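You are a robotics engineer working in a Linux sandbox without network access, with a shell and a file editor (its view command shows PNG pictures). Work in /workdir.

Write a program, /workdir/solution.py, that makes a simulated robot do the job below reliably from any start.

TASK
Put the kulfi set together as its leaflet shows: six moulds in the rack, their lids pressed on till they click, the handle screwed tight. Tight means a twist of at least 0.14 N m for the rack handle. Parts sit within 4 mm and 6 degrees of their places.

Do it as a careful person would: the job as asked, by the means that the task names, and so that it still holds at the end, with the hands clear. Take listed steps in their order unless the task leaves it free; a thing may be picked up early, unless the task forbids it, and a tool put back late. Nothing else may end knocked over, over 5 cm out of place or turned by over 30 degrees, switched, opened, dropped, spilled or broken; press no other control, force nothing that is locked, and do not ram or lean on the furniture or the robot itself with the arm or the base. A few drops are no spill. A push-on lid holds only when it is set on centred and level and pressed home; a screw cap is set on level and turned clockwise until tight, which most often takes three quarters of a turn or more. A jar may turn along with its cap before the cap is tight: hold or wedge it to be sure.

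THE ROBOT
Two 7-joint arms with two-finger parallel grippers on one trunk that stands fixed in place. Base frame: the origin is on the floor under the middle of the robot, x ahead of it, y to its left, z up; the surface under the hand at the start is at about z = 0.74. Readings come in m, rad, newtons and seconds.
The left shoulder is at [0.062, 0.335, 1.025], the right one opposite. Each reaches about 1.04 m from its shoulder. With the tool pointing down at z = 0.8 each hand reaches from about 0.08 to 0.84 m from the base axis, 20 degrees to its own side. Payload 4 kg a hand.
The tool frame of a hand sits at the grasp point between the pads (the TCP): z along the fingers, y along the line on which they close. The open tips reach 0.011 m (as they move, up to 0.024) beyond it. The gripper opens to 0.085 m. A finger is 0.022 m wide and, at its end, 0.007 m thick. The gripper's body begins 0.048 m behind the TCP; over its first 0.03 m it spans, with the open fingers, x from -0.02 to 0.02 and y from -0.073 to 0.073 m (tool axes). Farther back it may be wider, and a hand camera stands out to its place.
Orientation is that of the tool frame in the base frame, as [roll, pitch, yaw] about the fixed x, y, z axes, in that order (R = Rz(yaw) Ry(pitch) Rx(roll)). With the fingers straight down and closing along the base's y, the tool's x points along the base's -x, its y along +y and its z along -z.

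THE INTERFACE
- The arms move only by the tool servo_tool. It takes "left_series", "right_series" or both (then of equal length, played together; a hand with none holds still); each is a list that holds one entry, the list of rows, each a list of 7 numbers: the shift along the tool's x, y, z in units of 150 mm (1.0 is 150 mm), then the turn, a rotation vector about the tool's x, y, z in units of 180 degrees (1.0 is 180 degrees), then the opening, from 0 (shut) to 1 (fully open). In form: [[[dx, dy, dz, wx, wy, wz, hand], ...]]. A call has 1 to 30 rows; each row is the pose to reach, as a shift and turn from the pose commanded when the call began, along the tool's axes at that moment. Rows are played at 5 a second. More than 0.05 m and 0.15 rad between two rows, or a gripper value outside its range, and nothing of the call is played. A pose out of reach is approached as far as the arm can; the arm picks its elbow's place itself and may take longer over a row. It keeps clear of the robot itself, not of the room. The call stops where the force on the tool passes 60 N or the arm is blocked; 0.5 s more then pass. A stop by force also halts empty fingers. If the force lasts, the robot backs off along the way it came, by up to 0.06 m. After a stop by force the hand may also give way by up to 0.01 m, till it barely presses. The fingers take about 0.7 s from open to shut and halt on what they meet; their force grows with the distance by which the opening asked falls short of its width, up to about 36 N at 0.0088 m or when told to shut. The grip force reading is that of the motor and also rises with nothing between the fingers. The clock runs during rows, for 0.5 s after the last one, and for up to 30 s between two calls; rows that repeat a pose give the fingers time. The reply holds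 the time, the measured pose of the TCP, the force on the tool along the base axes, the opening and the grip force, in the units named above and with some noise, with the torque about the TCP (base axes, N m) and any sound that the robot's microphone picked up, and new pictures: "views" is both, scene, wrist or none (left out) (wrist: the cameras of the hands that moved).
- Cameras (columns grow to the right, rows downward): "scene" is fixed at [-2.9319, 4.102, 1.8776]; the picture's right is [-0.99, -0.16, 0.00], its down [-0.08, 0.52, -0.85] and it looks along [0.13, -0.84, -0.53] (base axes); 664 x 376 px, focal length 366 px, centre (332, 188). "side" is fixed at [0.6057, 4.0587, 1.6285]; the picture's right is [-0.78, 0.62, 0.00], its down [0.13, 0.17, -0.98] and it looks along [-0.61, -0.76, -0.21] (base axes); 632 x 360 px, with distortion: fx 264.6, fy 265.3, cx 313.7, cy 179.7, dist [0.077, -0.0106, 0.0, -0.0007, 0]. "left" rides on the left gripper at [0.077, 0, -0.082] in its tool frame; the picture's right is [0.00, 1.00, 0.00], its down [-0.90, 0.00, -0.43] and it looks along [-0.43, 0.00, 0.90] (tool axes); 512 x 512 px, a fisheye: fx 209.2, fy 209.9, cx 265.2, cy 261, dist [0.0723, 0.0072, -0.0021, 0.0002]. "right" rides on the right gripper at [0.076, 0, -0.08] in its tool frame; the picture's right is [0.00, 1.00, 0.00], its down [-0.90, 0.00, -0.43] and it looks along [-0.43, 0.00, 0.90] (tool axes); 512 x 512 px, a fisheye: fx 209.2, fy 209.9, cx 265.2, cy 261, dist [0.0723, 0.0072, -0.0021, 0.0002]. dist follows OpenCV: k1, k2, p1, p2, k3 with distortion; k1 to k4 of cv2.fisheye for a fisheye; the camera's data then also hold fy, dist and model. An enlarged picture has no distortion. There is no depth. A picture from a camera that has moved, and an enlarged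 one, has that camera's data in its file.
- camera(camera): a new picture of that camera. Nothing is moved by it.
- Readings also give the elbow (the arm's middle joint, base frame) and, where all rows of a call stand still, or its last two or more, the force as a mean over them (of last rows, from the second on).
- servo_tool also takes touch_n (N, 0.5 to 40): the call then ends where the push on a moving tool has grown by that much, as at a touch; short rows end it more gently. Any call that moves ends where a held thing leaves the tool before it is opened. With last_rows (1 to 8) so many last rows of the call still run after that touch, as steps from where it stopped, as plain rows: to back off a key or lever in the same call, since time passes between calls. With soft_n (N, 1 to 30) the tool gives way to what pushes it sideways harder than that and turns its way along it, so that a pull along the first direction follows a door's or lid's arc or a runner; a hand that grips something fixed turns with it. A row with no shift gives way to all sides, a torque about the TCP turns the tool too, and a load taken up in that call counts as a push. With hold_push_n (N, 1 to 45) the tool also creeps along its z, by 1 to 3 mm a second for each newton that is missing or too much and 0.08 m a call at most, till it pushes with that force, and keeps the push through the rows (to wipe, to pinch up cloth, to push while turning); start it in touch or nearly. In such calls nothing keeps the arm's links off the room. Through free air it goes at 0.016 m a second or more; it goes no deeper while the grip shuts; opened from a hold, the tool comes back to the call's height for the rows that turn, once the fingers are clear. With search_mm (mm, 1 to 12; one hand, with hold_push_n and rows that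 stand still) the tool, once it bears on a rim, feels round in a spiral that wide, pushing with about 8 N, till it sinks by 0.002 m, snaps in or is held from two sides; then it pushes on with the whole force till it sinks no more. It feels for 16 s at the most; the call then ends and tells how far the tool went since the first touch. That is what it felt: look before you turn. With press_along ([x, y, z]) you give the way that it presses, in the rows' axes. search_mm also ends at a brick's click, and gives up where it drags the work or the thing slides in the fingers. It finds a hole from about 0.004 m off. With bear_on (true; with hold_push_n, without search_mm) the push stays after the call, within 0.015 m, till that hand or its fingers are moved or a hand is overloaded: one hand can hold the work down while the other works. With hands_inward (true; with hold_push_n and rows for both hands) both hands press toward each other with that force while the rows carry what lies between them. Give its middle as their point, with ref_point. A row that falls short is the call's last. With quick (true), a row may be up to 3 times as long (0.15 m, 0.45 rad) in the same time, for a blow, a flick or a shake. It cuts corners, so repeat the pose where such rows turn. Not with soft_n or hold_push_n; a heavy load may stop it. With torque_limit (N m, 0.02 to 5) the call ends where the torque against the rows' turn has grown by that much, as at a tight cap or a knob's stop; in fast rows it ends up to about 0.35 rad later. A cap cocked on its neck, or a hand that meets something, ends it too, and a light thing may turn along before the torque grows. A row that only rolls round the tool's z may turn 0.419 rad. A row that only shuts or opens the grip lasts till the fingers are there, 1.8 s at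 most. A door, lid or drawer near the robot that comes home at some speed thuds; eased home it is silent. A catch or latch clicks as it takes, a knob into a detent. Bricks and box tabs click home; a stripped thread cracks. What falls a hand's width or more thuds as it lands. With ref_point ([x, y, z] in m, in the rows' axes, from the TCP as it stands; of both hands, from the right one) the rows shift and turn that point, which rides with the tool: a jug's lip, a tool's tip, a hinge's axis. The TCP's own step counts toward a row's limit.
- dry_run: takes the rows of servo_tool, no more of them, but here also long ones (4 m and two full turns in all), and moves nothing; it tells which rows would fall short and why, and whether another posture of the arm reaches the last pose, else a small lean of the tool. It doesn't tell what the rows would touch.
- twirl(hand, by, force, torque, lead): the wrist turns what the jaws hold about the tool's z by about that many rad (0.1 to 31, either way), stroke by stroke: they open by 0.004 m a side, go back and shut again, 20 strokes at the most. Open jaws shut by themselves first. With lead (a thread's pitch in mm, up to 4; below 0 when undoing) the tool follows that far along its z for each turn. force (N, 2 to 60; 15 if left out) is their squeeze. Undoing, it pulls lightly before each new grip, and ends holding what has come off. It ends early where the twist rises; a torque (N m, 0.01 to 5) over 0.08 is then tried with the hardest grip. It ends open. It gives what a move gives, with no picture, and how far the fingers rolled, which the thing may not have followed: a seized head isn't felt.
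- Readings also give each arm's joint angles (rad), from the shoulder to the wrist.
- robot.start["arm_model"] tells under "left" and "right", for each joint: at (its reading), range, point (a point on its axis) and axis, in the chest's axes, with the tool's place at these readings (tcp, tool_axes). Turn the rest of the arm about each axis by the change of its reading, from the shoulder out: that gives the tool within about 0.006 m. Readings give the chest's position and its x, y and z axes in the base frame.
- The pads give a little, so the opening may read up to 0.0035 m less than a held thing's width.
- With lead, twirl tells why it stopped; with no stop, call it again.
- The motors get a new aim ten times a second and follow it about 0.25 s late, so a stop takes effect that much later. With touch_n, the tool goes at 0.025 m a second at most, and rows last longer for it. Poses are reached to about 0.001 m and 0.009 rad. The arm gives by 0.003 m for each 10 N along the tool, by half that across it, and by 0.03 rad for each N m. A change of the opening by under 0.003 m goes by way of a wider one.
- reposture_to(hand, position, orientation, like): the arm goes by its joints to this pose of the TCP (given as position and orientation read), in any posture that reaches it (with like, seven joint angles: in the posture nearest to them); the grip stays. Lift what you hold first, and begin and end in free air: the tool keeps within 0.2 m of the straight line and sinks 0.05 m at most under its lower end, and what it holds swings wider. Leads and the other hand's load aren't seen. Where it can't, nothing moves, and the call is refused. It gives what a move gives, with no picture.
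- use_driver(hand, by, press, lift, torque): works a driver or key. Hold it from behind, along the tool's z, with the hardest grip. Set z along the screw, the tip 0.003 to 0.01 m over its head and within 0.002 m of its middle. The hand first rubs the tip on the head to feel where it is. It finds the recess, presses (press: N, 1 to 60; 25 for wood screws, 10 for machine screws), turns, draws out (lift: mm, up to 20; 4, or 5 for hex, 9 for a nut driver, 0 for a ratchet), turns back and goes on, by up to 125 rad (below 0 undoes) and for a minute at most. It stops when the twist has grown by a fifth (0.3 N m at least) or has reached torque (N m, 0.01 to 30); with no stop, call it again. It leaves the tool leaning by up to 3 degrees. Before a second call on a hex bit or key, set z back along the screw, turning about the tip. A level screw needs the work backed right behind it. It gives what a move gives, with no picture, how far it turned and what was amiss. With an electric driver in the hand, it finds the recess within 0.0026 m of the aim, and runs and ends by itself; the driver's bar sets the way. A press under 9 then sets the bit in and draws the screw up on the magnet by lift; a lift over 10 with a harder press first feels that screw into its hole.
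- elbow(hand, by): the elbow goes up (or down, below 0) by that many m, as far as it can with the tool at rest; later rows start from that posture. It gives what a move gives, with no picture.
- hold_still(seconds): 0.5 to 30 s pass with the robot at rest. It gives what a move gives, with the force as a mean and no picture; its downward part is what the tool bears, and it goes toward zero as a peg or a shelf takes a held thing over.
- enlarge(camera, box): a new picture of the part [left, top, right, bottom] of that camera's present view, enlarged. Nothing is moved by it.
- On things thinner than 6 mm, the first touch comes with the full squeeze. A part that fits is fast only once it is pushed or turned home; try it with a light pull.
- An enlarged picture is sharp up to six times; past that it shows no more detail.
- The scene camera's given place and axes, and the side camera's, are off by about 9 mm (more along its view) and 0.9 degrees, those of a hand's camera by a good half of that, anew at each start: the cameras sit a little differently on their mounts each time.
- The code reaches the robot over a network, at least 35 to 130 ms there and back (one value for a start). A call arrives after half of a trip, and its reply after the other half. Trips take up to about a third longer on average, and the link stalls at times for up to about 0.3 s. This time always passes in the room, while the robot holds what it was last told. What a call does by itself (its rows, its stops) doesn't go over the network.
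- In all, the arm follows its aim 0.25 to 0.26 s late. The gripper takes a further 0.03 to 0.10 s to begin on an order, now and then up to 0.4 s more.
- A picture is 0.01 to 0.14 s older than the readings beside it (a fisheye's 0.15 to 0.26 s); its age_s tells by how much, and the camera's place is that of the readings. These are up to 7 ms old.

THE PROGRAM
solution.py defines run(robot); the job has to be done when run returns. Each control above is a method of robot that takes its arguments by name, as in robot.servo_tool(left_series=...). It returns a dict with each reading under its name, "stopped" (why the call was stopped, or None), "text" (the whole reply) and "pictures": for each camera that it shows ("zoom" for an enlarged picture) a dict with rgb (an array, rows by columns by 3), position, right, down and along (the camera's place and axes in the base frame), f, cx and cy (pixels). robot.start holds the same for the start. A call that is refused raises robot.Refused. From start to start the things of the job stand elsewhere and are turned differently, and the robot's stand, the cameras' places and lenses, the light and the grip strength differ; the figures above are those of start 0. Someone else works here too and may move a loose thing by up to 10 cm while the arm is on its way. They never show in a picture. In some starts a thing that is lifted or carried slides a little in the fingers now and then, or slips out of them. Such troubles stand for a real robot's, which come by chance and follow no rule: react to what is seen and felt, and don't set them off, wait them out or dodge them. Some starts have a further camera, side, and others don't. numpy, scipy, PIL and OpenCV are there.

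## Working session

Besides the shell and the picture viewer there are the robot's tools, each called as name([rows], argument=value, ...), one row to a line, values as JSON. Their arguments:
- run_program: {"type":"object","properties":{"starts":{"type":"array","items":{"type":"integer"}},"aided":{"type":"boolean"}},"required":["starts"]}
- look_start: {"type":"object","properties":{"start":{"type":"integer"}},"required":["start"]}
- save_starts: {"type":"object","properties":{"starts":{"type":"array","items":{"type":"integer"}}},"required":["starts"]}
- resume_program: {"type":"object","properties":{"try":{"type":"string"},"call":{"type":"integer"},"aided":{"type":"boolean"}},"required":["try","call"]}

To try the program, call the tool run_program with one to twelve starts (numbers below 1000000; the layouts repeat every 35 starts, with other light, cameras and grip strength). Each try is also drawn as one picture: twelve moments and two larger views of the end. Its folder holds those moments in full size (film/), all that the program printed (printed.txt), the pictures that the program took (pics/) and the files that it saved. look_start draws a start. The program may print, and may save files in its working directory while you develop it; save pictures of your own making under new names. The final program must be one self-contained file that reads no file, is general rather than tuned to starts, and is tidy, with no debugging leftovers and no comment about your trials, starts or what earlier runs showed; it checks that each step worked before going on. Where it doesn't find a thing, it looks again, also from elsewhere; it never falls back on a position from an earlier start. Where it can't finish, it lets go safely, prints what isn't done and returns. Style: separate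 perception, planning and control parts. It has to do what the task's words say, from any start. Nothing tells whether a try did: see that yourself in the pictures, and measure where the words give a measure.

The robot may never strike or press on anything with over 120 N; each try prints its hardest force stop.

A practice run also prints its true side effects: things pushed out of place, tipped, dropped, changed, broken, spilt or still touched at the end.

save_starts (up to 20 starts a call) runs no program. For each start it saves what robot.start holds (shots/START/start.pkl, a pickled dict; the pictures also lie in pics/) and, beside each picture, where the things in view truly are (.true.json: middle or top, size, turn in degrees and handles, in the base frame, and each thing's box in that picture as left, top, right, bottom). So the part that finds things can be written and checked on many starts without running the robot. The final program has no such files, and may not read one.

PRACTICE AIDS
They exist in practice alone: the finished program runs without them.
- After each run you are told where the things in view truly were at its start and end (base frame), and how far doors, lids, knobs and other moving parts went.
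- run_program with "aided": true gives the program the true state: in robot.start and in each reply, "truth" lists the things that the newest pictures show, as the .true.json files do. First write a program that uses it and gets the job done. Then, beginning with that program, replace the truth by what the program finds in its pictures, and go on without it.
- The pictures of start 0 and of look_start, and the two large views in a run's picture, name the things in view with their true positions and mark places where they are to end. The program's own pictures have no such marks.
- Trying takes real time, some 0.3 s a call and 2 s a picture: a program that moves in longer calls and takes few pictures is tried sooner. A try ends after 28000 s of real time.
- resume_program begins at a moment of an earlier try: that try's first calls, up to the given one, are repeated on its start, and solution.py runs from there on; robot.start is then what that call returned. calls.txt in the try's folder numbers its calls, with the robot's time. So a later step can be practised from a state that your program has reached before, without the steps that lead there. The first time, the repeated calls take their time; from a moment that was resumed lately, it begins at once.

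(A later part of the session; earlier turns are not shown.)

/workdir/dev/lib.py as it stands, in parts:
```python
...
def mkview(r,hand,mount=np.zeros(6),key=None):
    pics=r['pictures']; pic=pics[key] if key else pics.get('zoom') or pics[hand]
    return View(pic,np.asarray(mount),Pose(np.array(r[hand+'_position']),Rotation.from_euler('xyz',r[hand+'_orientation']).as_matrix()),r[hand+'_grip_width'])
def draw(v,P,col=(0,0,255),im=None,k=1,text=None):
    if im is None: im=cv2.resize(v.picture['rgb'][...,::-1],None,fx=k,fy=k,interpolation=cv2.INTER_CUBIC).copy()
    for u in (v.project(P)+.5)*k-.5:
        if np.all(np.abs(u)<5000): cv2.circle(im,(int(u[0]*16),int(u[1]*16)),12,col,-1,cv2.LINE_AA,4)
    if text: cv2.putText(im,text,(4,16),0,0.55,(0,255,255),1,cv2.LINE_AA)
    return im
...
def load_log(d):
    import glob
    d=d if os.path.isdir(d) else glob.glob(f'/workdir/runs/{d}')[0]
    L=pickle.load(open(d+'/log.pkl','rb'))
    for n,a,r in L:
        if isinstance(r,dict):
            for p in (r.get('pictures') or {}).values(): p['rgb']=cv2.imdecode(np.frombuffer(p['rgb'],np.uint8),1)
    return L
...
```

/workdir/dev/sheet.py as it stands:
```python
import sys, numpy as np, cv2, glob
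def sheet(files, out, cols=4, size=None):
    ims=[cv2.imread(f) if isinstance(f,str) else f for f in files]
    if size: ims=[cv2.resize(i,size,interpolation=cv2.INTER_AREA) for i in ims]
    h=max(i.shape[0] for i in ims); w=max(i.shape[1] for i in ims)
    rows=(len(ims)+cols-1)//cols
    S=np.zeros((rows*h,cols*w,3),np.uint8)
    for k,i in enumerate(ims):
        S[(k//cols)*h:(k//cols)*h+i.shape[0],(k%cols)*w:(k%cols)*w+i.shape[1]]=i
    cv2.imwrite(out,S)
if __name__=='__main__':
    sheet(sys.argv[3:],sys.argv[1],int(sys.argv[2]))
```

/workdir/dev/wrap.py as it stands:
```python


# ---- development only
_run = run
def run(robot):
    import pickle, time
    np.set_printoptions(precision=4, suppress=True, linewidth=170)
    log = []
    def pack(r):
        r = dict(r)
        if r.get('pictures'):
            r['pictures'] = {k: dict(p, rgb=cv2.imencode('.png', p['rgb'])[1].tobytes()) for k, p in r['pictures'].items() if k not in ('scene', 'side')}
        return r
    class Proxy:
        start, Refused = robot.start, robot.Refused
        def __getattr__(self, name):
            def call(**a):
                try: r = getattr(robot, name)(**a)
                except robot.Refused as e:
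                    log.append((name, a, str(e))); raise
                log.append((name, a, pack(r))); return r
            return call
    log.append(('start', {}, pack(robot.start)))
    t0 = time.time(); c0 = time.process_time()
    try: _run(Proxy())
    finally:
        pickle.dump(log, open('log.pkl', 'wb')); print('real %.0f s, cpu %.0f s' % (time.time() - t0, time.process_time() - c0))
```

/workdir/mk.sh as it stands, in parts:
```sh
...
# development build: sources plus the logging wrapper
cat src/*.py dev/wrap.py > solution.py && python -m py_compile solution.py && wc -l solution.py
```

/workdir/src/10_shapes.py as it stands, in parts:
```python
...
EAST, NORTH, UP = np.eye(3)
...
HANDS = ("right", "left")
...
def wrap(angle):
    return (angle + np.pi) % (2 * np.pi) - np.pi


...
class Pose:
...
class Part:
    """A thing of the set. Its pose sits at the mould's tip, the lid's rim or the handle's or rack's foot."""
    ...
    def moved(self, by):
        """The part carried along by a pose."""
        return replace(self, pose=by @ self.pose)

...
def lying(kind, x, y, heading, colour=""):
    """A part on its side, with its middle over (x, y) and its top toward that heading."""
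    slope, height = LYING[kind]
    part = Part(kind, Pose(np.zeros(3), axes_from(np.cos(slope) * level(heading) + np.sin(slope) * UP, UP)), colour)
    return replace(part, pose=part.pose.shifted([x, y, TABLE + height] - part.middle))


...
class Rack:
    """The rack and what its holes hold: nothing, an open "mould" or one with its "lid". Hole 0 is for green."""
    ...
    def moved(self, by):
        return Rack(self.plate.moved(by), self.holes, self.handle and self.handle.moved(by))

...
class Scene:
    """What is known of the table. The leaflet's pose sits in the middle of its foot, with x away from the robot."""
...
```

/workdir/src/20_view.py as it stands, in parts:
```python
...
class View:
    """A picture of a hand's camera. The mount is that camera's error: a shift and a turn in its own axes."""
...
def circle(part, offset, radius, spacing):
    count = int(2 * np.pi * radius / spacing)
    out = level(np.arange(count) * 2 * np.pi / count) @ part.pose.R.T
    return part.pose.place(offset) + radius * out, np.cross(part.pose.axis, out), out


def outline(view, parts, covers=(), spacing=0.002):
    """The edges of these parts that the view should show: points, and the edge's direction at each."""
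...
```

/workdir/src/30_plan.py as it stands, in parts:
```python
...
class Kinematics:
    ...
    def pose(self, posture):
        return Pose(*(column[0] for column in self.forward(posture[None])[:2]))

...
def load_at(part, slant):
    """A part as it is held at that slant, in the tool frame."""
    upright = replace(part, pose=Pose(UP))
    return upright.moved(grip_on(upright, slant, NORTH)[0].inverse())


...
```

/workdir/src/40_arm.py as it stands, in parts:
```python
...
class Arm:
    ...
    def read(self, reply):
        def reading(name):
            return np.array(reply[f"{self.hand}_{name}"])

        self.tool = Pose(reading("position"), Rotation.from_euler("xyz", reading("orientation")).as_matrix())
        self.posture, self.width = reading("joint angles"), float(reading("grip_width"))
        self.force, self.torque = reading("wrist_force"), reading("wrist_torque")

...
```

run_program(starts=[1,7,10,4])

```text
start 1: the program ran to its end; ended at 449 s after 175 calls; force stops 0; side effects: kulfi mould is still touched; picture: runs/013_start1/film.png
truly, at the start (base frame, m): kulfi rack middle [0.574, -0.186, 0.773], turned -80.0 degrees; kulfi mould middle [0.519, -0.016, 0.752], turned 162.0 degrees; kulfi mould middle [0.51, -0.384, 0.752], turned -42.0 degrees; kulfi mould middle [0.726, -0.134, 0.752], turned 134.0 degrees; kulfi mould middle [0.604, -0.368, 0.752], turned -24.0 degrees; kulfi mould middle [0.607, -0.021, 0.752], turned 118.0 degrees; kulfi mould middle [0.732, -0.382, 0.752], turned -9.0 degrees; green mould lid middle [0.394, 0.056, 0.747], turned -120.0 degrees; yellow mould lid middle [0.643, -0.477, 0.747], turned 154.0 degrees; pink mould lid middle [0.533, 0.099, 0.747], turned -96.0 degrees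; green mould lid middle [0.36, -0.459, 0.747], turned -118.0 degrees; yellow mould lid middle [0.696, 0.091, 0.747], turned 13.0 degrees; pink mould lid middle [0.751, -0.256, 0.747], turned -89.0 degrees; rack handle middle [0.657, 0.184, 0.783], turned 71.0 degrees; kulfi leaflet middle [0.917, -0.21, 0.873], turned -89.0 degrees; pan support middle [0.595, 0.33, 0.766], turned -90.0 degrees
truly, at the end (base frame, m): kulfi rack middle [0.574, -0.186, 0.773], turned -80.0 degrees; kulfi mould middle [0.616, -0.138, 0.837], turned -65.0 degrees; kulfi mould middle [0.51, -0.384, 0.752], turned -42.0 degrees; kulfi mould middle [0.726, -0.134, 0.752], turned 134.0 degrees; kulfi mould middle [0.604, -0.368, 0.752], turned -24.0 degrees; kulfi mould middle [0.63, -0.206, 0.787], turned -35.0 degrees; kulfi mould middle [0.732, -0.382, 0.752], turned -9.0 degrees; green mould lid middle [0.394, 0.056, 0.747], turned -120.0 degrees; yellow mould lid middle [0.643, -0.477, 0.747], turned 154.0 degrees; pink mould lid middle [0.533, 0.099, 0.747], turned -96.0 degrees; green mould lid middle [0.36, -0.459, 0.747], turned -118.0 degrees; yellow mould lid middle [0.696, 0.091, 0.747], turned 13.0 degrees; pink mould lid middle [0.751, -0.256, 0.747], turned -89.0 degrees; rack handle middle [0.657, 0.184, 0.783], turned 71.0 degrees; kulfi leaflet middle [0.917, -0.21, 0.873], turned -89.0 degrees; crown cover middle [0.715, 0.205, 0.747], turned -90.0 degrees
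9999999998 [ 0.5758 -0.1855  0.74  ] [('yellow lid', [0.643, -0.477, 0.747]), ('green lid', [0.395, 0.056, 0.747]), ('mould', [0.727, -0.134, 0.752]), ('handle', [0.658, 0.183, 0.783]), ('mould', [0.605, -0.367, 0.752]), ('green lid', [0.358, -0.46, 0.747]), ('pink lid', [0.533, 0.1, 0.747]), ('mould', [0.509, -0.383, 0.752]), ('mould', [0.732, -0.381, 0.752]), ('pink lid', [0.752, -0.257, 0.747])] 216
   load 0.71 [-3.8  1.1  2.4] [ 1.7 -0.3  1.8]
   rack 0.85 [-0.8  0.6  0. ] 0.1
   load 0.72 [ 1.9  0.4 -1.6] [-0.6 -0.3 -0.6]
   in stopped in row 2 (left hand): the force on the tool changed by as much as was asked; the commanded pose now lies on the row's line, as far along as the tool got [ 1.  -0.9 40.9] [-0.1  0.4  0.4]
Mishap: the mould didn't go into its hole
   rack quality 0.62
   survey -0.5399999999999998 [ 0.5755 -0.1858  0.74  ] [('yellow lid', [0.643, -0.477, 0.747]), ('yellow lid', [0.697, 0.091, 0.747]), ('green lid', [0.395, 0.056, 0.747]), ('green lid', [0.36, -0.458, 0.747]), ('handle', [0.658, 0.183, 0.783]), ('mould', [0.727, -0.134, 0.752]), ('mould', [0.605, -0.367, 0.752]), ('mould', [0.732, -0.381, 0.752]), ('pink lid', [0.533, 0.098, 0.747]), ('mould', [0.51, -0.383, 0.752]), ('pink lid', [0.752, -0.256, 0.747])] 120
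   load 0.7 [-1.6 -0.8  1.5] [-0.4  0.6 -0.5]
   rack 0.85 [-0.6  0.8 -0. ] 0.2
   load 0.73 [ 0.6 -0.1 -1.9] [1.4 0.1 1.6]
   in stopped in row 2 (left hand): the force on the tool changed by as much as was asked; the commanded pose now lies on the row's line, as far along as the tool got [ 0.  -0.7 40.8] [-0.4 -1.   0.9]
Mishap: the mould didn't go into its hole
   rack quality 0.47
   survey -0.5419999999999998 [ 0.5744 -0.1861  0.74  ] [('yellow lid', [0.696, 0.091, 0.747]), ('handle', [0.658, 0.183, 0.783]), ('yellow lid', [0.643, -0.477, 0.747]), ('green lid', [0.36, -0.458, 0.747]), ('mould', [0.726, -0.134, 0.752]), ('mould', [0.604, -0.368, 0.752]), ('green lid', [0.395, 0.056, 0.747]), ('mould', [0.51, -0.384, 0.752]), ('mould', [0.724, -0.383, 0.752]), ('pink lid', [0.533, 0.1, 0.747]), ('pink lid', [0.751, -0.256, 0.747])] 178
   load 0.7 [0.1 0.1 3.4] [-2.2 -0.1 -2.4]
   rack 0.85 [0.7 1.2 0. ] 0.1
   load 0.72 [ 1.   0.1 -0. ] [-0.8 -0.3 -0.8]
   in stopped in row 2 (left hand): the force on the tool changed by as much as was asked; the commanded pose now lies on the row's line, as far along as the tool got [-0.2 -0.5 39. ] [ 0.4 -0.6  0.9]
Mishap: the mould didn't go into its hole
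real 636 s, cpu 211 s

start 7: the program ran to its end; ended at 852 s after 367 calls; force stops 0; side effects: none; picture: runs/013_start7/film.png
truly, at the start (base frame, m): kulfi rack middle [0.65, -0.143, 0.773], turned -89.0 degrees; kulfi mould middle [0.518, 0.047, 0.752], turned -174.0 degrees; kulfi mould middle [0.516, -0.238, 0.752], turned -26.0 degrees; kulfi mould middle [0.611, 0.087, 0.752], turned 142.0 degrees; kulfi mould middle [0.582, -0.316, 0.752], turned -18.0 degrees; kulfi mould middle [0.779, 0.041, 0.752], turned 132.0 degrees; kulfi mould middle [0.787, -0.212, 0.752], turned -37.0 degrees; green mould lid middle [0.527, 0.139, 0.747], turned 113.0 degrees; yellow mould lid middle [0.771, -0.319, 0.747], turned -23.0 degrees; pink mould lid middle [0.755, 0.169, 0.747], turned -164.0 degrees; green mould lid middle [0.354, -0.14, 0.747], turned -133.0 degrees; yellow mould lid middle [0.479, -0.104, 0.747], turned -68.0 degrees; pink mould lid middle [0.767, -0.402, 0.747], turned 126.0 degrees; rack handle middle [0.436, -0.18, 0.783], turned -59.0 degrees; crown cover middle [0.715, 0.255, 0.747], turned -90.0 degrees; pan support middle [0.595, 0.38, 0.766], turned -90.0 degrees
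truly, at the end (base frame, m): kulfi rack middle [0.65, -0.143, 0.773], turned -89.0 degrees; kulfi mould middle [0.648, -0.085, 0.787], turned -29.0 degrees; kulfi mould middle [0.599, -0.115, 0.787], turned 2.0 degrees; kulfi mould middle [0.7, -0.113, 0.787], turned -30.0 degrees; kulfi mould middle [0.601, -0.175, 0.787], turned 60.0 degrees; kulfi mould middle [0.651, -0.201, 0.787], turned 16.0 degrees; kulfi mould middle [0.701, -0.171, 0.787], turned 31.0 degrees; green mould lid middle [0.651, -0.201, 0.829], turned 55.0 degrees; yellow mould lid middle [0.701, -0.171, 0.829], turned -21.0 degrees; pink mould lid middle [0.755, 0.169, 0.747], turned -164.0 degrees; green mould lid middle [0.648, -0.085, 0.829], turned -71.0 degrees; yellow mould lid middle [0.599, -0.115, 0.829], turned -112.0 degrees; pink mould lid middle [0.7, -0.113, 0.829], turned 98.0 degrees; rack handle middle [0.436, -0.18, 0.783], turned -59.0 degrees; crown cover middle [0.715, 0.255, 0.747], turned -90.0 degrees; brass crown middle [0.755, 0.325, 0.757], turned -90.0 degrees
1.2  0.1] [ 0.  -0.2  1.3] True
   seat lid 0 0.88 [-1.2  0.7  0.4]
Mishap: no green lid is to be seen
   rack quality 0.32
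   survey -0.49199999999999977 [ 0.6494 -0.1445  0.74  ] [('handle', [0.437, -0.18, 0.783]), ('yellow lid', [0.478, -0.104, 0.747]), ('yellow lid', [0.77, -0.319, 0.747]), ('pink lid', [0.766, -0.402, 0.747]), ('pink lid', [0.757, 0.167, 0.747])] 80
Mishap: no green lid is to be seen
   rack quality 0.32
   survey -0.49199999999999977 [ 0.6489 -0.1423  0.74  ] [('handle', [0.436, -0.18, 0.783]), ('pink lid', [0.766, -0.402, 0.747]), ('pink lid', [0.757, 0.168, 0.747]), ('yellow lid', [0.77, -0.319, 0.747]), ('yellow lid', [0.478, -0.104, 0.747]), ('green lid', [0.534, 0.138, 0.747])] 84
right picks green lid at [0.534 0.138 0.747] slant 0 tilt 0.0 cost 1.18
   part 0.88 [-7.3  1.   0. ]
   load 0.87 [-1.2 -1.   1.8] [ 1.4 -0.1  0. ]
   rack 0.62 [ 1.7 -0.1  0. ] 0.2
   seat mould 3 0.84 [-1.9 -0.3 -0.1]
   load 0.85 [ 0.2 -0.4  0.9] [ 1.2 -0.2  0. ]
   press None [-1.   0.5  0.3] [-1.1 -1.2  7.1] True
   seat lid 3 0.87 [-1.7 -0.3  0.1]
right picks yellow lid at [ 0.77  -0.319  0.747] slant 10 tilt 0.0 cost 0.83
      near pink lid 0.83
      near yellow lid 0.84
      near rack 0.76
   part 0.88 [0.6 0.1 0. ]
   load 0.92 [ 1.8 -1.  -0.7] [0.8 0.1 0.1]
   rack 0.65 [-0.   0.3  0. ] 0.1
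   seat mould 4 0.96 [-1.2  0.2 -0. ]
   load 0.85 [-0.1 -0.1  0. ] [-0.1  0.1 -0. ]
   press None [ 0.6 -0.5  0.1] [-0.3  0.8  5.9] True
   seat lid 4 0.94 [-0.4 -0.2 -0. ]
right picks yellow lid at [ 0.478 -0.104  0.747] slant 10 tilt 0.0 cost 2.0
      near handle 0.83
      near yellow lid 0.85
      near rack 0.71
   part 0.76 [0.1 0.1 0. ]
   load 0.85 [ 0.5 -1.2  2.5] [ 0.9 -0.5  0.2]
   rack 0.6 [-0.6 -1.  -0. ] 1.0
   seat mould 1 0.8 [-1.3 -0.1 -0. ]
   load 0.88 [-0.1 -0.2  0. ] [-0.4 -0.1 -0.1]
   press None [2.1 1.7 0.1] [-0.7  0.4  7.5] True
   seat lid 1 0.94 [-0.6  0.5 -0.1]
right picks pink lid at [ 0.766 -0.402  0.747] slant 10 tilt 0.0 cost 1.07
      near pink lid 0.72
   part 0.85 [1.4 0.8 0. ]
   load 0.92 [-0.  -1.4  1.2] [ 1.  -0.7  0.2]
   rack 0.61 [0.1 0.4 0. ] 1.0
   seat mould 5 0.9 [ 0.3 -0.9  0.1]
   load 0.86 [ 0.2  0.3 -0.3] [-0.1 -0.1 -0. ]
   press None [-0.3  0.7  0.7] [-1.4 -0.1  6.7] True
   seat lid 5 0.95 [ 1.6 -0.4 -0. ]
left picks pink lid at [0.757 0.168 0.747] slant 10 tilt 0.0 cost 1.85
      near pink lid 0.65
   part 0.0 [-1.9  1.4  0. ]
Mishap: the pink lid is no longer where it was
real 988 s, cpu 258 s

start 10: the program crashed; ended at 145 s after 62 calls; force stops 0; side effects: none; picture: runs/013_start10/film.png
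truly, at the start (base frame, m): kulfi rack middle [0.719, -0.122, 0.773], turned -79.0 degrees; kulfi mould middle [0.638, 0.072, 0.752], turned 157.0 degrees; kulfi mould middle [0.519, -0.252, 0.752], turned -38.0 degrees; kulfi mould middle [0.701, 0.043, 0.752], turned 161.0 degrees; kulfi mould middle [0.649, -0.296, 0.752], turned -29.0 degrees; kulfi mould middle [0.799, 0.079, 0.752], turned 144.0 degrees; kulfi mould middle [0.741, -0.296, 0.752], turned 9.0 degrees; green mould lid middle [0.542, 0.041, 0.747], turned -60.0 degrees; yellow mould lid middle [0.893, -0.411, 0.747], turned -68.0 degrees; pink mould lid middle [0.641, 0.185, 0.747], turned 129.0 degrees; green mould lid middle [0.507, -0.049, 0.747], turned -132.0 degrees; yellow mould lid middle [0.534, 0.145, 0.747], turned 34.0 degrees; pink mould lid middle [0.564, -0.427, 0.747], turned 14.0 degrees; rack handle middle [0.858, -0.164, 0.783], turned -19.0 degrees; pan support middle [0.695, 0.38, 0.766], turned -90.0 degrees; crown cover middle [0.815, 0.255, 0.747], turned -90.0 degrees
truly, at the end (base frame, m): kulfi rack middle [0.719, -0.122, 0.773], turned -79.0 degrees; kulfi mould middle [0.638, 0.072, 0.752], turned 157.0 degrees; kulfi mould middle [0.519, -0.252, 0.752], turned -38.0 degrees; kulfi mould middle [0.701, 0.043, 0.752], turned 161.0 degrees; kulfi mould middle [0.649, -0.296, 0.752], turned -29.0 degrees; kulfi mould middle [0.799, 0.079, 0.752], turned 144.0 degrees; kulfi mould middle [0.741, -0.296, 0.752], turned 9.0 degrees; green mould lid middle [0.542, 0.041, 0.747], turned -60.0 degrees; pink mould lid middle [0.641, 0.185, 0.747], turned 129.0 degrees; green mould lid middle [0.507, -0.049, 0.747], turned -132.0 degrees; yellow mould lid middle [0.534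, 0.145, 0.747], turned 34.0 degrees; pink mould lid middle [0.564, -0.427, 0.747], turned 14.0 degrees; pan support middle [0.695, 0.38, 0.766], turned -90.0 degrees; crown cover middle [0.815, 0.255, 0.747], turned -90.0 degrees; brass crown middle [0.855, 0.325, 0.757], turned -90.0 degrees; burner ring cover middle [0.875, 0.43, 0.745], turned -90.0 degrees
   rack quality 0.09
   mount right [  73.7785   22.2533   18.1708  112.3478 -107.1959 -261.4786] [0.6914 0.3055 0.74  ] 0.07329282210537907
Mishap: the right camera's views of the rack don't agree
   rack quality 0.04
   rack quality 0.49
   mount right [ -0.372   -0.5933  -0.2167  -6.5152 -11.1032  -1.7394] [ 0.7191 -0.1223  0.74  ] 0.8346983231081676
   rack quality 0.12
real 140 s, cpu 30 s
Traceback (most recent call last):
  File "solution.py", line 1672, in run
    try: _run(Proxy())
         ~~~~^^^^^^^^^
  File "solution.py", line 1644, in run
    job.work()
    ~~~~~~~~^^
  File "solution.py", line 1624, in work
    self.calibrate(arm)
    ~~~~~~~~~~~~~~^^^^^
  File "solution.py", line 1400, in calibrate
    mount, plate, support = calibrate(views, self.scene.rack.plate)
                            ~~~~~~~~~^^^^^^^^^^^^^^^^^^^^^^^^^^^^^^
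  File "solution.py", line 468, in calibrate
    search = EdgeSearch(view, points, ahead, 3)
  File "solution.py", line 382, in __init__
    strips = np.stack([view.sample(lines + s * tangents[:, None]) for s in (-1.5, 0, 1.5)])
                       ~~~~~~~~~~~^^^^^^^^^^^^^^^^^^^^^^^^^^^^^^^
  File "solution.py", line 255, in sample
    return cv2.remap(self.image if image is None else image, pixels[..., 0], pixels[..., 1],
           ~~~~~~~~~^^^^^^^^^^^^^^^^^^^^^^^^^^^^^^^^^^^^^^^^^^^^^^^^^^^^^^^^^^^^^^^^^^^^^^^^
cv2.error: OpenCV(4.12.0) /io/opencv/modules/imgproc/src/imgwarp.cpp:1703: error: (-215:Assertion failed) !_map1.empty() in function 'remap'

start 4: the program ran to its end; ended at 399 s after 149 calls; force stops 0; side effects: kulfi mould is still touched; picture: runs/013_start4/film.png
truly, at the start (base frame, m): kulfi rack middle [0.625, -0.129, 0.773], turned -173.0 degrees; kulfi mould middle [0.446, 0.039, 0.752], turned -162.0 degrees; kulfi mould middle [0.446, -0.26, 0.752], turned -66.0 degrees; kulfi mould middle [0.595, 0.058, 0.752], turned 169.0 degrees; kulfi mould middle [0.564, -0.298, 0.752], turned -37.0 degrees; kulfi mould middle [0.768, 0.005, 0.752], turned 145.0 degrees; kulfi mould middle [0.69, -0.307, 0.752], turned -5.0 degrees; green mould lid middle [0.474, -0.135, 0.747], turned 70.0 degrees; yellow mould lid middle [0.824, -0.397, 0.747], turned -88.0 degrees; pink mould lid middle [0.648, 0.177, 0.747], turned 12.0 degrees; green mould lid middle [0.759, -0.205, 0.747], turned -89.0 degrees; yellow mould lid middle [0.663, 0.03, 0.747], turned -89.0 degrees; pink mould lid middle [0.408, -0.382, 0.747], turned -38.0 degrees; rack handle middle [0.809, -0.139, 0.783], turned 26.0 degrees; crown cover middle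 [0.715, 0.255, 0.747], turned -90.0 degrees; pan support middle [0.595, 0.38, 0.766], turned -90.0 degrees
truly, at the end (base frame, m): kulfi rack middle [0.625, -0.129, 0.773], turned -173.0 degrees; kulfi mould middle [0.446, 0.039, 0.752], turned -162.0 degrees; kulfi mould middle [0.446, -0.26, 0.752], turned -66.0 degrees; kulfi mould middle [0.669, -0.111, 0.836], turned -22.0 degrees; kulfi mould middle [0.564, -0.298, 0.752], turned -37.0 degrees; kulfi mould middle [0.768, 0.005, 0.752], turned 145.0 degrees; kulfi mould middle [0.69, -0.307, 0.752], turned -5.0 degrees; green mould lid middle [0.474, -0.135, 0.747], turned 70.0 degrees; yellow mould lid middle [0.824, -0.397, 0.747], turned -88.0 degrees; pink mould lid middle [0.648, 0.177, 0.747], turned 12.0 degrees; green mould lid middle [0.759, -0.205, 0.747], turned -89.0 degrees; yellow mould lid middle [0.663, 0.03, 0.747], turned -89.0 degrees; pink mould lid middle [0.408, -0.382, 0.747], turned -38.0 degrees; rack handle middle [0.809, -0.139, 0.783], turned 26.0 degrees; kulfi leaflet middle [0.959, -0.141, 0.873], turned -92.0 degrees; crown cover middle [0.715, 0.255, 0.747], turned -90.0 degrees
7]), ('green lid', [0.474, -0.135, 0.747]), ('pink lid', [0.648, 0.176, 0.747]), ('green lid', [0.758, -0.205, 0.747]), ('mould', [0.447, 0.04, 0.752]), ('pink lid', [0.408, -0.382, 0.747]), ('mould', [0.564, -0.297, 0.752]), ('mould', [0.767, 0.004, 0.752]), ('mould', [0.447, -0.259, 0.752]), ('mould', [0.69, -0.307, 0.752])] 62
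   load 0.71 [ 1.9  0.3 -0.3] [-0.6 -0.2 -0.4]
   rack 0.83 [-0.1  1.1  0. ] 0.1
   load 0.62 [-0.9 -0.5  0.1] [0.5 0.3 0.3]
   in stopped in row 3 (left hand): the force on the tool changed by as much as was asked; the commanded pose now lies on the row's line, as far along as the tool got [ 1.2  0.3 34.2] [ 0.9  1.2 -1.4]
Mishap: the mould didn't go into its hole
   rack quality 0.6
   survey -0.49199999999999977 [ 0.6252 -0.1293  0.74  ] [('yellow lid', [0.824, -0.397, 0.747]), ('pink lid', [0.648, 0.176, 0.747]), ('handle', [0.808, -0.139, 0.783]), ('yellow lid', [0.664, 0.031, 0.747]), ('green lid', [0.759, -0.205, 0.747]), ('mould', [0.69, -0.307, 0.752]), ('mould', [0.767, 0.004, 0.752]), ('green lid', [0.474, -0.135, 0.747]), ('pink lid', [0.408, -0.382, 0.747]), ('mould', [0.446, 0.039, 0.752]), ('mould', [0.447, -0.259, 0.752]), ('mould', [0.564, -0.297, 0.752])] 76
   load 0.65 [-0.1  0.8  1.1] [-0.4 -0.  -0.3]
   rack 0.81 [-0.6  1.  -0. ] 0.0
   load 0.6 [-0.9 -0.2  1.9] [-1.  -0.3 -0.6]
   in stopped in row 3 (left hand): the force on the tool changed by as much as was asked; the commanded pose now lies on the row's line, as far along as the tool got [ 0.1 -2.8 28.2] [-0.2 -0.2 -0.8]
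Mishap: the mould didn't go into its hole
   rack quality 0.53
   survey -0.49199999999999977 [ 0.6251 -0.1295  0.74  ] [('handle', [0.809, -0.138, 0.783]), ('yellow lid', [0.824, -0.397, 0.747]), ('pink lid', [0.648, 0.176, 0.747]), ('green lid', [0.759, -0.205, 0.747]), ('mould', [0.69, -0.307, 0.752]), ('mould', [0.564, -0.297, 0.752]), ('yellow lid', [0.664, 0.03, 0.747]), ('green lid', [0.474, -0.135, 0.747]), ('mould', [0.768, 0.004, 0.752]), ('pink lid', [0.408, -0.382, 0.747]), ('mould', [0.446, 0.039, 0.752]), ('mould', [0.447, -0.26, 0.752])] 78
   load 0.66 [-0.8  0.2 -0.2] [1.2 0.1 0.7]
   rack 0.81 [-0.5  1.   0. ] 0.0
   load 0.6 [-6.1 -0.2 -4.9] [ 8.8 -0.1  6.4]
   in stopped in row 2 (left hand): the force on the tool changed by as much as was asked; the commanded pose now lies on the row's line, as far along as the tool got [ 1.   0.3 33.6] [-0.2  0.5  0.4]
Mishap: the mould didn't go into its hole
real 568 s, cpu 191 s
```

```bash
cd /workdir && for s in 1 7 4; do echo "=== $s"; cut -c1-230 runs/013_start$s/printed.txt | sed 's/the force on the tool changed by as much as was asked; the commanded pose now lies on the row.s line, as far along as the tool got/TOUCH/' | head -75; done
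```

```text
=== 1
   rack quality 0.63
   mount right [-0.7481  4.0107 -3.9249  5.4206 -5.384  -1.9923] [ 0.5745 -0.1854  0.74  ] 0.8816093894953851
   rack quality 0.63
   mount left [ 0.2804 -2.3628 -7.1229  4.9817  3.2456  4.7294] [ 0.5745 -0.1853  0.74  ] 0.8249816471260886
   rack quality 0.77
   survey -0.5399999999999998 [ 0.5751 -0.1855  0.74  ] [('yellow lid', [0.696, 0.091, 0.747]), ('yellow lid', [0.643, -0.477, 0.747]), ('green lid', [0.36, -0.458, 0.747]), ('mould', [0.727, -0.134, 0.752]), ('green lid', [0.395,
left picks mould at [ 0.607 -0.021  0.752] slant 56 tilt 0.0 cost 0.71
   part 0.63 [-0.7  0.5  0. ]
   load 0.88 [-1.7 -0.7  2.2] [-0.2 -0.3 -0.3]
   rack 0.9 [0.1 0.  0. ] 0.7
   load 0.75 [ 1.1 -0.2 -0.8] [0.  0.7 0.1]
   in None [ 0.3 -0.3  1.4] [ 0.2  0.  -0.9]
   seat mould 4 0.65 [ 2.5 -0.5 -0.2]
left picks mould at [ 0.52  -0.016  0.752] slant 56 tilt 0.0 cost 0.65
      near green lid 0.92
      near mould 0.77
      near pink lid 0.73
      near rack 0.65
   part 0.72 [-0.2  0.3  0. ]
   load 0.8 [-1.  -0.7 11.5] [-4.8 -0.1 -6.1]
   rack 0.84 [-0.5  1.   0. ] 0.8
   load 0.79 [ 1.3 -0.6 -0.9] [-0.9  0.3 -1. ]
   in stopped in row 2 (left hand): TOUCH [ 0.2 -1.1 42.9] [-0.3 -0.7  0.2]
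Mishap: the mould didn't go into its hole
   rack quality 0.57
   survey -0.5419999999999998 [ 0.5758 -0.1855  0.74  ] [('yellow lid', [0.643, -0.477, 0.747]), ('green lid', [0.395, 0.056, 0.747]), ('mould', [0.727, -0.134, 0.752]), ('handle', [0.658, 0.183, 0.783]), ('mould', [0.605, -0.367,
   load 0.71 [-3.8  1.1  2.4] [ 1.7 -0.3  1.8]
   rack 0.85 [-0.8  0.6  0. ] 0.1
   load 0.72 [ 1.9  0.4 -1.6] [-0.6 -0.3 -0.6]
   in stopped in row 2 (left hand): TOUCH [ 1.  -0.9 40.9] [-0.1  0.4  0.4]
Mishap: the mould didn't go into its hole
   rack quality 0.62
   survey -0.5399999999999998 [ 0.5755 -0.1858  0.74  ] [('yellow lid', [0.643, -0.477, 0.747]), ('yellow lid', [0.697, 0.091, 0.747]), ('green lid', [0.395, 0.056, 0.747]), ('green lid', [0.36, -0.458, 0.747]), ('handle', [0.658,
   load 0.7 [-1.6 -0.8  1.5] [-0.4  0.6 -0.5]
   rack 0.85 [-0.6  0.8 -0. ] 0.2
   load 0.73 [ 0.6 -0.1 -1.9] [1.4 0.1 1.6]
   in stopped in row 2 (left hand): TOUCH [ 0.  -0.7 40.8] [-0.4 -1.   0.9]
Mishap: the mould didn't go into its hole
   rack quality 0.47
   survey -0.5419999999999998 [ 0.5744 -0.1861  0.74  ] [('yellow lid', [0.696, 0.091, 0.747]), ('handle', [0.658, 0.183, 0.783]), ('yellow lid', [0.643, -0.477, 0.747]), ('green lid', [0.36, -0.458, 0.747]), ('mould', [0.726, -0.
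   load 0.7 [0.1 0.1 3.4] [-2.2 -0.1 -2.4]
   rack 0.85 [0.7 1.2 0. ] 0.1
   load 0.72 [ 1.   0.1 -0. ] [-0.8 -0.3 -0.8]
   in stopped in row 2 (left hand): TOUCH [-0.2 -0.5 39. ] [ 0.4 -0.6  0.9]
Mishap: the mould didn't go into its hole
real 636 s, cpu 211 s
=== 7
   rack quality 0.21
   mount right [-2.9517  0.7539 -4.6738 -8.6066  3.6105  8.3112] [ 0.6501 -0.1434  0.74  ] 0.8677754082457264
   rack quality 0.21
   mount left [-4.3814  1.9186  0.5578  1.5418 -3.3945 10.5258] [ 0.6501 -0.1434  0.74  ] 0.8428283715548858
   rack quality 0.48
   survey -0.49199999999999977 [ 0.6499 -0.1442  0.74  ] [('green lid', [0.528, 0.14, 0.747]), ('mould', [0.518, 0.047, 0.752]), ('green lid', [0.354, -0.14, 0.747]), ('handle', [0.437, -0.179, 0.783]), ('pink lid', [0.766, -0.402
left picks mould at [0.611 0.086 0.752] slant 56 tilt 0.0 cost 0.7
   part 0.71 [-0.2 -0.1  0. ]
   load 0.71 [-0.2 -0.9  1.1] [-0.5  0.  -0.7]
   rack 0.93 [0.7 1.3 0. ] 0.3
   load 0.79 [-1.5 -0.4  1.1] [0.3 0.9 0.5]
   in None [0.7 0.8 4.2] [-0.8 -1.  -1.6]
   seat mould 5 0.9 [-0.6  0.1 -0.4]
right picks mould at [ 0.787 -0.212  0.752] slant 56 tilt 0.0 cost 1.02
      near pink lid 0.8
      near yellow lid 0.72
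      near mould 0.8
      near rack 0.76
   part 0.68 [-0.1  0.3  0. ]
   load 0.91 [-0.6 -1.3  0.8] [-0.   0.2 -0.1]
   rack 0.89 [0.  1.8 0. ] 0.1
   load 0.77 [-1.5 -0.2  1.9] [-0.  -0.  -0.1]
   in None [-1.5  1.3  3.7] [0.3 0.  0.5]
   seat mould 4 0.89 [-0.9  1.2  0. ]
left picks mould at [0.518 0.047 0.752] slant 64 tilt 0.0 cost 1.48
      near green lid 0.84
      near mould 0.77
      near rack 0.64
   part 0.74 [-0.7  0.1  0. ]
   load 0.91 [-1.8 -0.5 -0.5] [-0.  -0.1 -0.1]
   rack 0.69 [ 0.8 -1.4  0. ] 0.8
   load 0.86 [ 0.1 -0.1  0.1] [-0.  -0.1 -0. ]
   in None [0.7 0.7 3.2] [ 0.1 -0.6  0.3]
   seat mould 0 0.72 [ 0.9 -0.1  0.2]
left picks mould at [0.779 0.04  0.752] slant 72 tilt -17.0 cost 2.74
      near pink lid 0.71
      near mould 0.77
      near rack 0.67
   part 0.63 [-0.6  0.3  0. ]
   load 0.82 [-1.5 -0.7  1.9] [0.2 0.3 0.6]
   rack 0.79 [-0.8  0.2  0. ] 0.3
   load 0.83 [ 0.2 -0.3  0.3] [-0.   0.  -0.1]
   in None [-0.8 -0.5  3.2] [ 1.   1.4 -0.8]
   seat mould 3 0.73 [-2.3 -0.5 -0. ]
right picks mould at [ 0.516 -0.238  0.752] slant 80 tilt 17.0 cost 4.36
      near mould 0.74
      near rack 0.7
   part 0.8 [0.6 0.8 0. ]
Mishap: the way down isn't free for the right hand
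   rack quality 0.39
   survey -0.49199999999999977 [ 0.6507 -0.144   0.74  ] [('handle', [0.437, -0.179, 0.783]), ('green lid', [0.355, -0.139, 0.747]), ('mould', [0.581, -0.317, 0.752]), ('mould', [0.516, -0.239, 0.752]), ('pink lid', [0.757, 0.168,
right picks mould at [ 0.516 -0.239  0.752] slant 64 tilt -0.0 cost 1.96
   part 0.72 [0.3 0.5 0. ]
   load 0.9 [-1.  -1.4  1.9] [0. 0. 0.]
   rack 0.62 [-1.3  2.5  0. ] 0.0
   load 0.82 [0.4 0.3 0.8] [-0.1  0.1 -0.1]
   in None [-1.  -0.5  2.9] [ 0.   0.2 -0.5]
   seat mould 1 0.94 [ 0.1 -0.7 -0. ]
right picks mould at [ 0.581 -0.317  0.752] slant 72 tilt -0.0 cost 2.15
      near mould 0.8
      near yellow lid 0.81
      near rack 0.81
   part 0.71 [0.8 0.9 0. ]
   load 0.83 [ 0.7 -2.1  1.7] [-0.   1.1 -0. ]
   rack 0.64 [-1.4 -1.2 -0. ] 0.2
   load 0.9 [ 0.9 -2.3 -0.1] [-0.2  3.  -0.1]
   in None [ 1.7 -1.6  2.3] [0.  0.3 0.2]
   seat mould 2 0.97 [ 1.2 -0.6 -0.1]
left picks green lid at [ 0.355 -0.139  0.747] slant 10 tilt 0.0 cost 1.45
      near handle 0.89
      near green lid 0.85
      near yellow lid 0.87
   part 0.86 [-0.9 -0.8  0. ]
   load 0.88 [-1.  -0.9 -0.1] [ 1.2 -0.3  0.2]
   rack 0.61 [ 2.  -0.2  0. ] 0.8
=== 4
   rack quality 0.21
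   mount right [-2.4033  1.1253  1.0409  1.6244 -3.3441  1.0985] [ 0.6248 -0.1288  0.74  ] 0.9005873537994052
   rack quality 0.21
   mount left [-5.6559 -0.3518  3.3659 -1.2859  3.9059 -0.1876] [ 0.6247 -0.1289  0.74  ] 0.8241666354628967
   rack quality 0.55
   survey -0.49199999999999977 [ 0.6251 -0.1294  0.74  ] [('handle', [0.809, -0.139, 0.783]), ('yellow lid', [0.824, -0.397, 0.747]), ('green lid', [0.758, -0.205, 0.747]), ('green lid', [0.474, -0.135, 0.747]), ('mould', [0.564, 
left picks mould at [0.594 0.057 0.752] slant 56 tilt -0.0 cost 0.7
   part 0.65 [0.7 0.3 0. ]
   load 0.69 [-3.   0.2  8.3] [-1.4  0.4 -1.9]
   rack 0.73 [-0.2  0.7  0. ] 0.1
   load 0.74 [11.2 -0.3 10.5] [-16.9   0.1 -15.3]
   in stopped in row 2 (left hand): TOUCH [ 1.9  1.  35.2] [ 0.1 -1.2  0.9]
Mishap: the mould didn't go into its hole
   rack quality 0.52
   survey -0.49199999999999977 [ 0.6251 -0.1296  0.74  ] [('handle', [0.809, -0.139, 0.783]), ('yellow lid', [0.824, -0.397, 0.747]), ('yellow lid', [0.664, 0.031, 0.747]), ('green lid', [0.474, -0.135, 0.747]), ('pink lid', [0.64
   load 0.71 [ 1.9  0.3 -0.3] [-0.6 -0.2 -0.4]
   rack 0.83 [-0.1  1.1  0. ] 0.1
   load 0.62 [-0.9 -0.5  0.1] [0.5 0.3 0.3]
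   in stopped in row 3 (left hand): TOUCH [ 1.2  0.3 34.2] [ 0.9  1.2 -1.4]
Mishap: the mould didn't go into its hole
   rack quality 0.6
   survey -0.49199999999999977 [ 0.6252 -0.1293  0.74  ] [('yellow lid', [0.824, -0.397, 0.747]), ('pink lid', [0.648, 0.176, 0.747]), ('handle', [0.808, -0.139, 0.783]), ('yellow lid', [0.664, 0.031, 0.747]), ('green lid', [0.759
   load 0.65 [-0.1  0.8  1.1] [-0.4 -0.  -0.3]
   rack 0.81 [-0.6  1.  -0. ] 0.0
   load 0.6 [-0.9 -0.2  1.9] [-1.  -0.3 -0.6]
   in stopped in row 3 (left hand): TOUCH [ 0.1 -2.8 28.2] [-0.2 -0.2 -0.8]
Mishap: the mould didn't go into its hole
   rack quality 0.53
   survey -0.49199999999999977 [ 0.6251 -0.1295  0.74  ] [('handle', [0.809, -0.138, 0.783]), ('yellow lid', [0.824, -0.397, 0.747]), ('pink lid', [0.648, 0.176, 0.747]), ('green lid', [0.759, -0.205, 0.747]), ('mould', [0.69, -0.
   load 0.66 [-0.8  0.2 -0.2] [1.2 0.1 0.7]
   rack 0.81 [-0.5  1.   0. ] 0.0
   load 0.6 [-6.1 -0.2 -4.9] [ 8.8 -0.1  6.4]
   in stopped in row 2 (left hand): TOUCH [ 1.   0.3 33.6] [-0.2  0.5  0.4]
Mishap: the mould didn't go into its hole
real 568 s, cpu 191 s
```

```bash
cd /workdir && python - <<'EOF'
s=open('dev/wrap.py').read()
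s=s.replace("    log.append(('start'","""    def spy(name):
        f = globals()[name]
        def plain(x):
            if isinstance(x, View): return ('view', next(i for i in range(len(log) - 1, -1, -1) if log[i][3:] == (id(x.picture),)) if x.picture.get('rgb') is not None and any(l[3:] == (id(x.picture),) for l in log) else 0, x.mount, x.table, plain(x.load), x.tool.p, x.tool.R, x.width)
            if isinstance(x, Part): return ('part', x.kind, x.pose.p, x.pose.R, x.colour)
            if isinstance(x, Rack): return ('rack', plain(x.plate), x.holes, plain(x.handle))
            if isinstance(x, Scene): return ('scene', x.wall, x.leaflet and (x.leaflet.p, x.leaflet.R), plain(x.rack), plain(x.loose), x.clutter)
            if isinstance(x, (list, tuple)): return [plain(y) for y in x]
            return x
        def g(*a):
            before = plain(a); r = f(*a); log.append(('spy', name, (before, plain(r)))); return r
        globals()[name] = g
    keep = []
    for name in ('refit', 'refit_load', 'refit_rack', 'refit_seat', 'find_rack', 'find_loose', 'calibrate'): spy(name)
    log.append(('start'""")
s=s.replace("                log.append((name, a, pack(r))); return r","""                pics = r.get('pictures') or {}
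                pic = pics.get('zoom') or pics.get(a.get('camera')); keep.append(pic)
                log.append((name, a, pack(r), id(pic))); return r""")
open('dev/wrap.py','w').write(s)
s=open('dev/lib.py').read()
s=s.replace("    for n,a,r in L:\n","    L=[l[:3] for l in L]\n    for n,a,r in L:\n")
s+='''def spies(L,name):
    def back(x):
        if isinstance(x,tuple) and x and isinstance(x[0],str):
            if x[0]=='view':
                n,a,r=L[x[1]]; pics=r['pictures']; pic=pics.get('zoom') or pics[a.get('camera') or min(HANDS,key=lambda h:np.linalg.norm(np.array(r[h+'_position'])-x[5]))]
                v=View(pic,x[2],Pose(x[5],x[6]),x[7],x[3],back(x[4])); v.index=x[1]; return v
            if x[0]=='part': return Part(x[1],Pose(x[2],x[3]),x[4])
            if x[0]=='rack': return Rack(back(x[1]),x[2],back(x[3]))
            if x[0]=='scene': return Scene(x[1],x[2] and Pose(*x[2]),back(x[3]),back(x[4]),x[5])
        if isinstance(x,list): return [back(y) for y in x]
        return x
    return [(back(r[0]),back(r[1])) for n,a,r in L if n=='spy' and a==name]
def mosaic(ims,cols=4,size=400,out='dev/a.png'):
    ims=[cv2.resize(i,(size,size),interpolation=cv2.INTER_AREA) for i in ims]
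    ims+=[np.zeros_like(ims[0])]*(-len(ims)%cols)
    cv2.imwrite('/workdir/'+out,np.vstack([np.hstack(ims[i:i+cols]) for i in range(0,len(ims),cols)]))
'''
open('dev/lib.py','w').write(s)
EOF
cat > dev/v6.py <<'EOF'
from lib import *
ims=[]
for s in (1,4):
    L=load_log(f'013_start{s}')
    z=[(i,a,r) for i,(n,a,r) in enumerate(L) if n=='enlarge' and r[a['camera']+'_grip_width']<0.04] if 0 else [(i,a,r) for i,(n,a,r) in enumerate(L) if n=='enlarge']
    z=z[8:]
    print(s,[(i,a['box'],r['pictures']['zoom']['rgb'].shape) for i,a,r in z][:12])
    for i,a,r in (z[5:11] if s==1 else z[:6]):
        ims.append(r['pictures']['zoom']['rgb'][...,::-1])
mosaic(ims)
EOF
python dev/v6.py
```

```text
1 [(53, [214, 189, 313, 288], (512, 512, 3)), (59, [198, 257, 330, 389], (512, 512, 3)), (63, [203, 299, 377, 473], (512, 512, 3)), (64, [198, 258, 328, 387], (512, 512, 3)), (70, [223, 299, 303, 379], (512, 512, 3)), (76, [215, 188, 314, 287], (512, 512, 3)), (82, [198, 257, 330, 389], (512, 512, 3)), (87, [229, 241, 394, 407], (512, 512, 3)), (88, [201, 252, 325, 376], (512, 512, 3)), (112, [200, 250, 325, 376], (512, 512, 3)), (116, [223, 222, 385, 384], (512, 512, 3)), (117, [203, 254, 325, 376], (512, 512, 3))]
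4 [(52, [215, 188, 314, 287], (512, 512, 3)), (58, [199, 258, 330, 389], (512, 512, 3)), (62, [216, 285, 385, 455], (512, 512, 3)), (63, [202, 256, 327, 381], (512, 512, 3)), (86, [202, 237, 327, 361], (512, 512, 3)), (90, [215, 240, 379, 404], (512, 512, 3)), (91, [202, 234, 327, 360], (512, 512, 3)), (114, [202, 235, 327, 360], (512, 512, 3)), (118, [215, 241, 379, 404], (512, 512, 3)), (119, [203, 235, 327, 359], (512, 512, 3)), (142, [203, 235, 326, 358], (512, 512, 3)), (146, [216, 241, 378, 403], (512, 512, 3))]
```

View /workdir/dev/a.png

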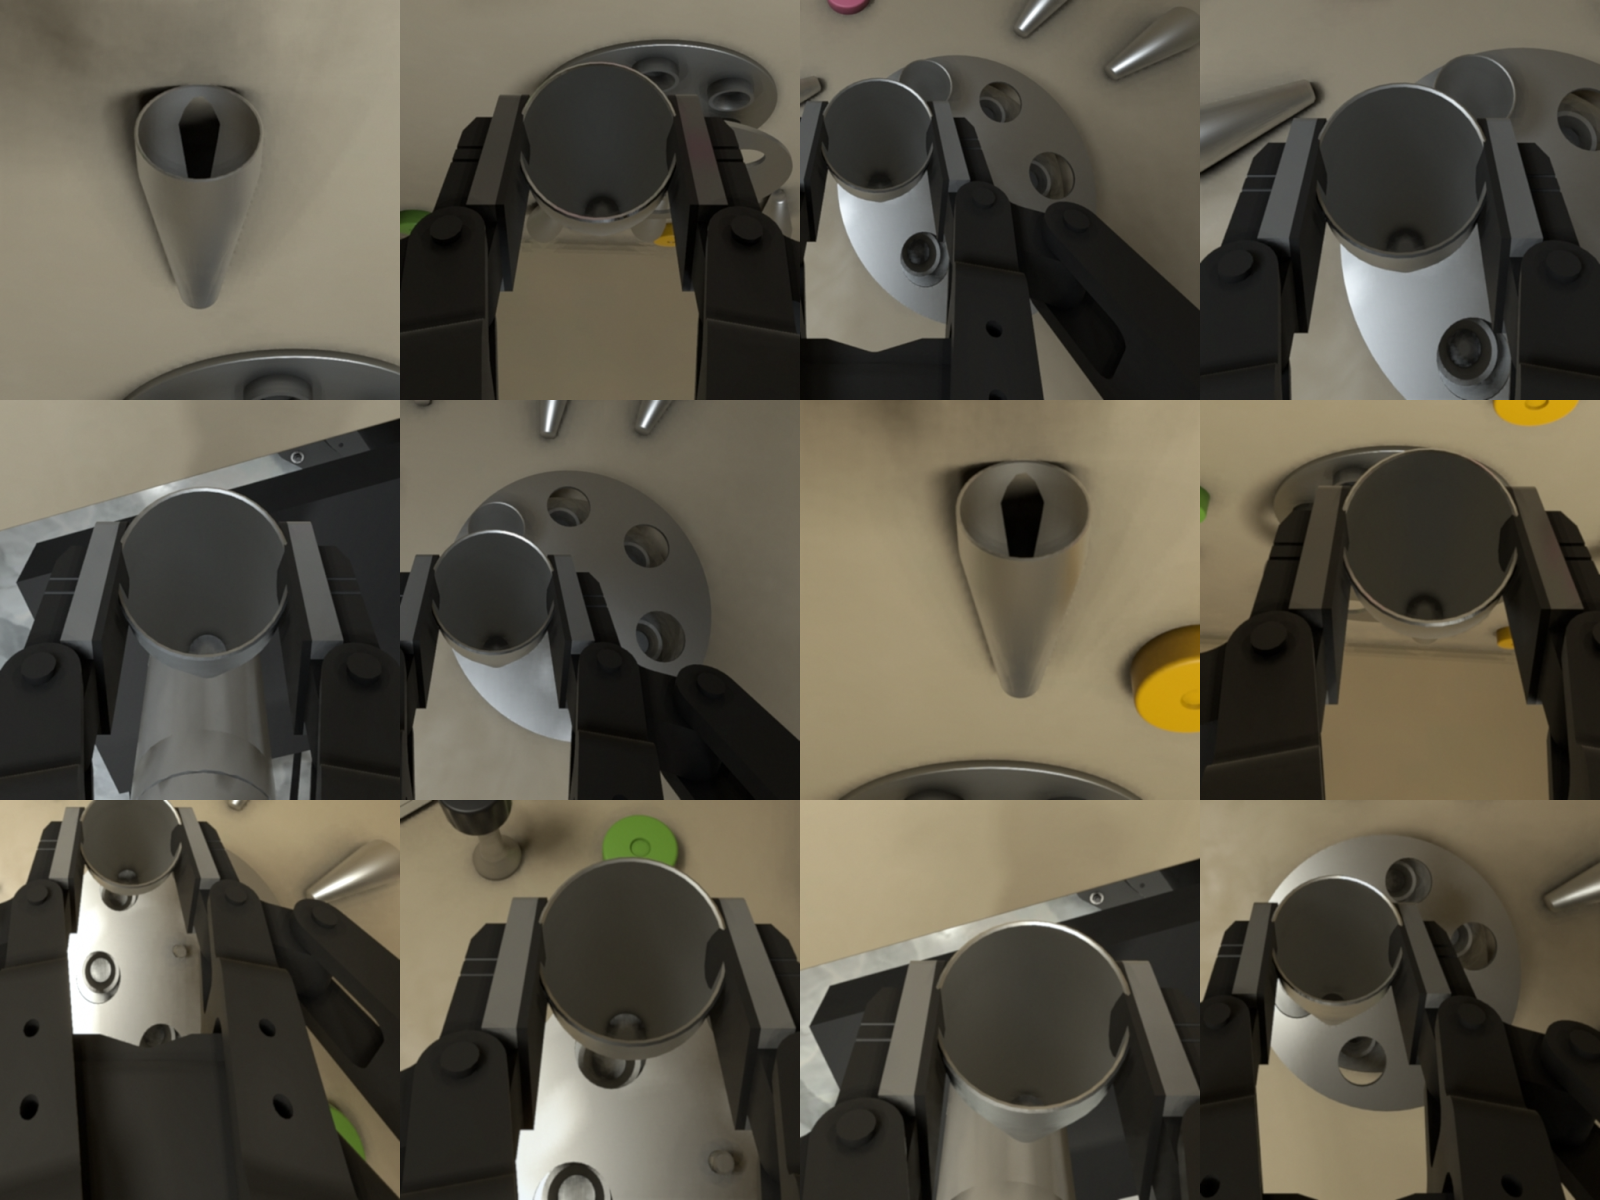

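```bash
cd /workdir && cat > dev/v7.py <<'EOF'
from lib import *
import re
def loads(s):
    L=load_log(f'013_start{s}'); txt=open(f'runs/013_start{s}/printed.txt').read()
    M={h:np.array(re.search(r'mount '+h+r' \[(.*?)\]',txt).group(1).split(),float)/1000 for h in HANDS}
    slants=[int(x) for x in re.findall(r'picks mould.*slant (-?\d+).*\n(?:      near.*\n)*   part.*\n   load',txt)]
    out=[];k=-1;was=False
    for i,(n,a,r) in enumerate(L):
        if not isinstance(r,dict): continue
        if n=='servo_tool':
            ser=a.get('left_series') or a.get('right_series'); shut=ser[0][0][6]==0
            if shut and not was: k+=1
            was=shut
        if n=='enlarge' and abs(r[a['camera']+'_grip_width']-0.0337)<0.002 and 115<a['box'][2]-a['box'][0]<140 and k<len(slants):
            h=a['camera']; v=mkview(r,h,M[h]); v.load=load_at(lying('mould',0,0,0),slants[k]); v.slant=slants[k]; v.tag=f'{s}/{i}'; out.append(v)
    return out
if __name__=='__main__':
    ims=[]
    V=loads(1)[2:5]+loads(4)[:3]+loads(7)[4:10:2]
    for v in V:
        part=v.load.moved(v.tool); l=v.load; v.load=None
        im=draw(v,outline(v,[part])[0],k=1,text=f'{v.tag} {v.slant}')
        draw(v,circle(part,0.002*UP,0.0055,0.002)[0],(0,255,0),im)
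        ims.append(im)
    mosaic(ims,3,512)
EOF
python dev/v7.py
```

```text
Traceback (most recent call last):
  File "/workdir/dev/v7.py", line 19, in <module>
    V=loads(1)[2:5]+loads(4)[:3]+loads(7)[4:10:2]
      ~~~~~^^^
  File "/workdir/dev/v7.py", line 14, in loads
    if n=='enlarge' and abs(r[a['camera']+'_grip_width']-0.0337)<0.002 and 115<a['box'][2]-a['box'][0]<140 and k<len(slants):
                            ~^^^^^^^^^^^^^^^^^^^^^^^^^^^
KeyError: 'right_grip_width'
```

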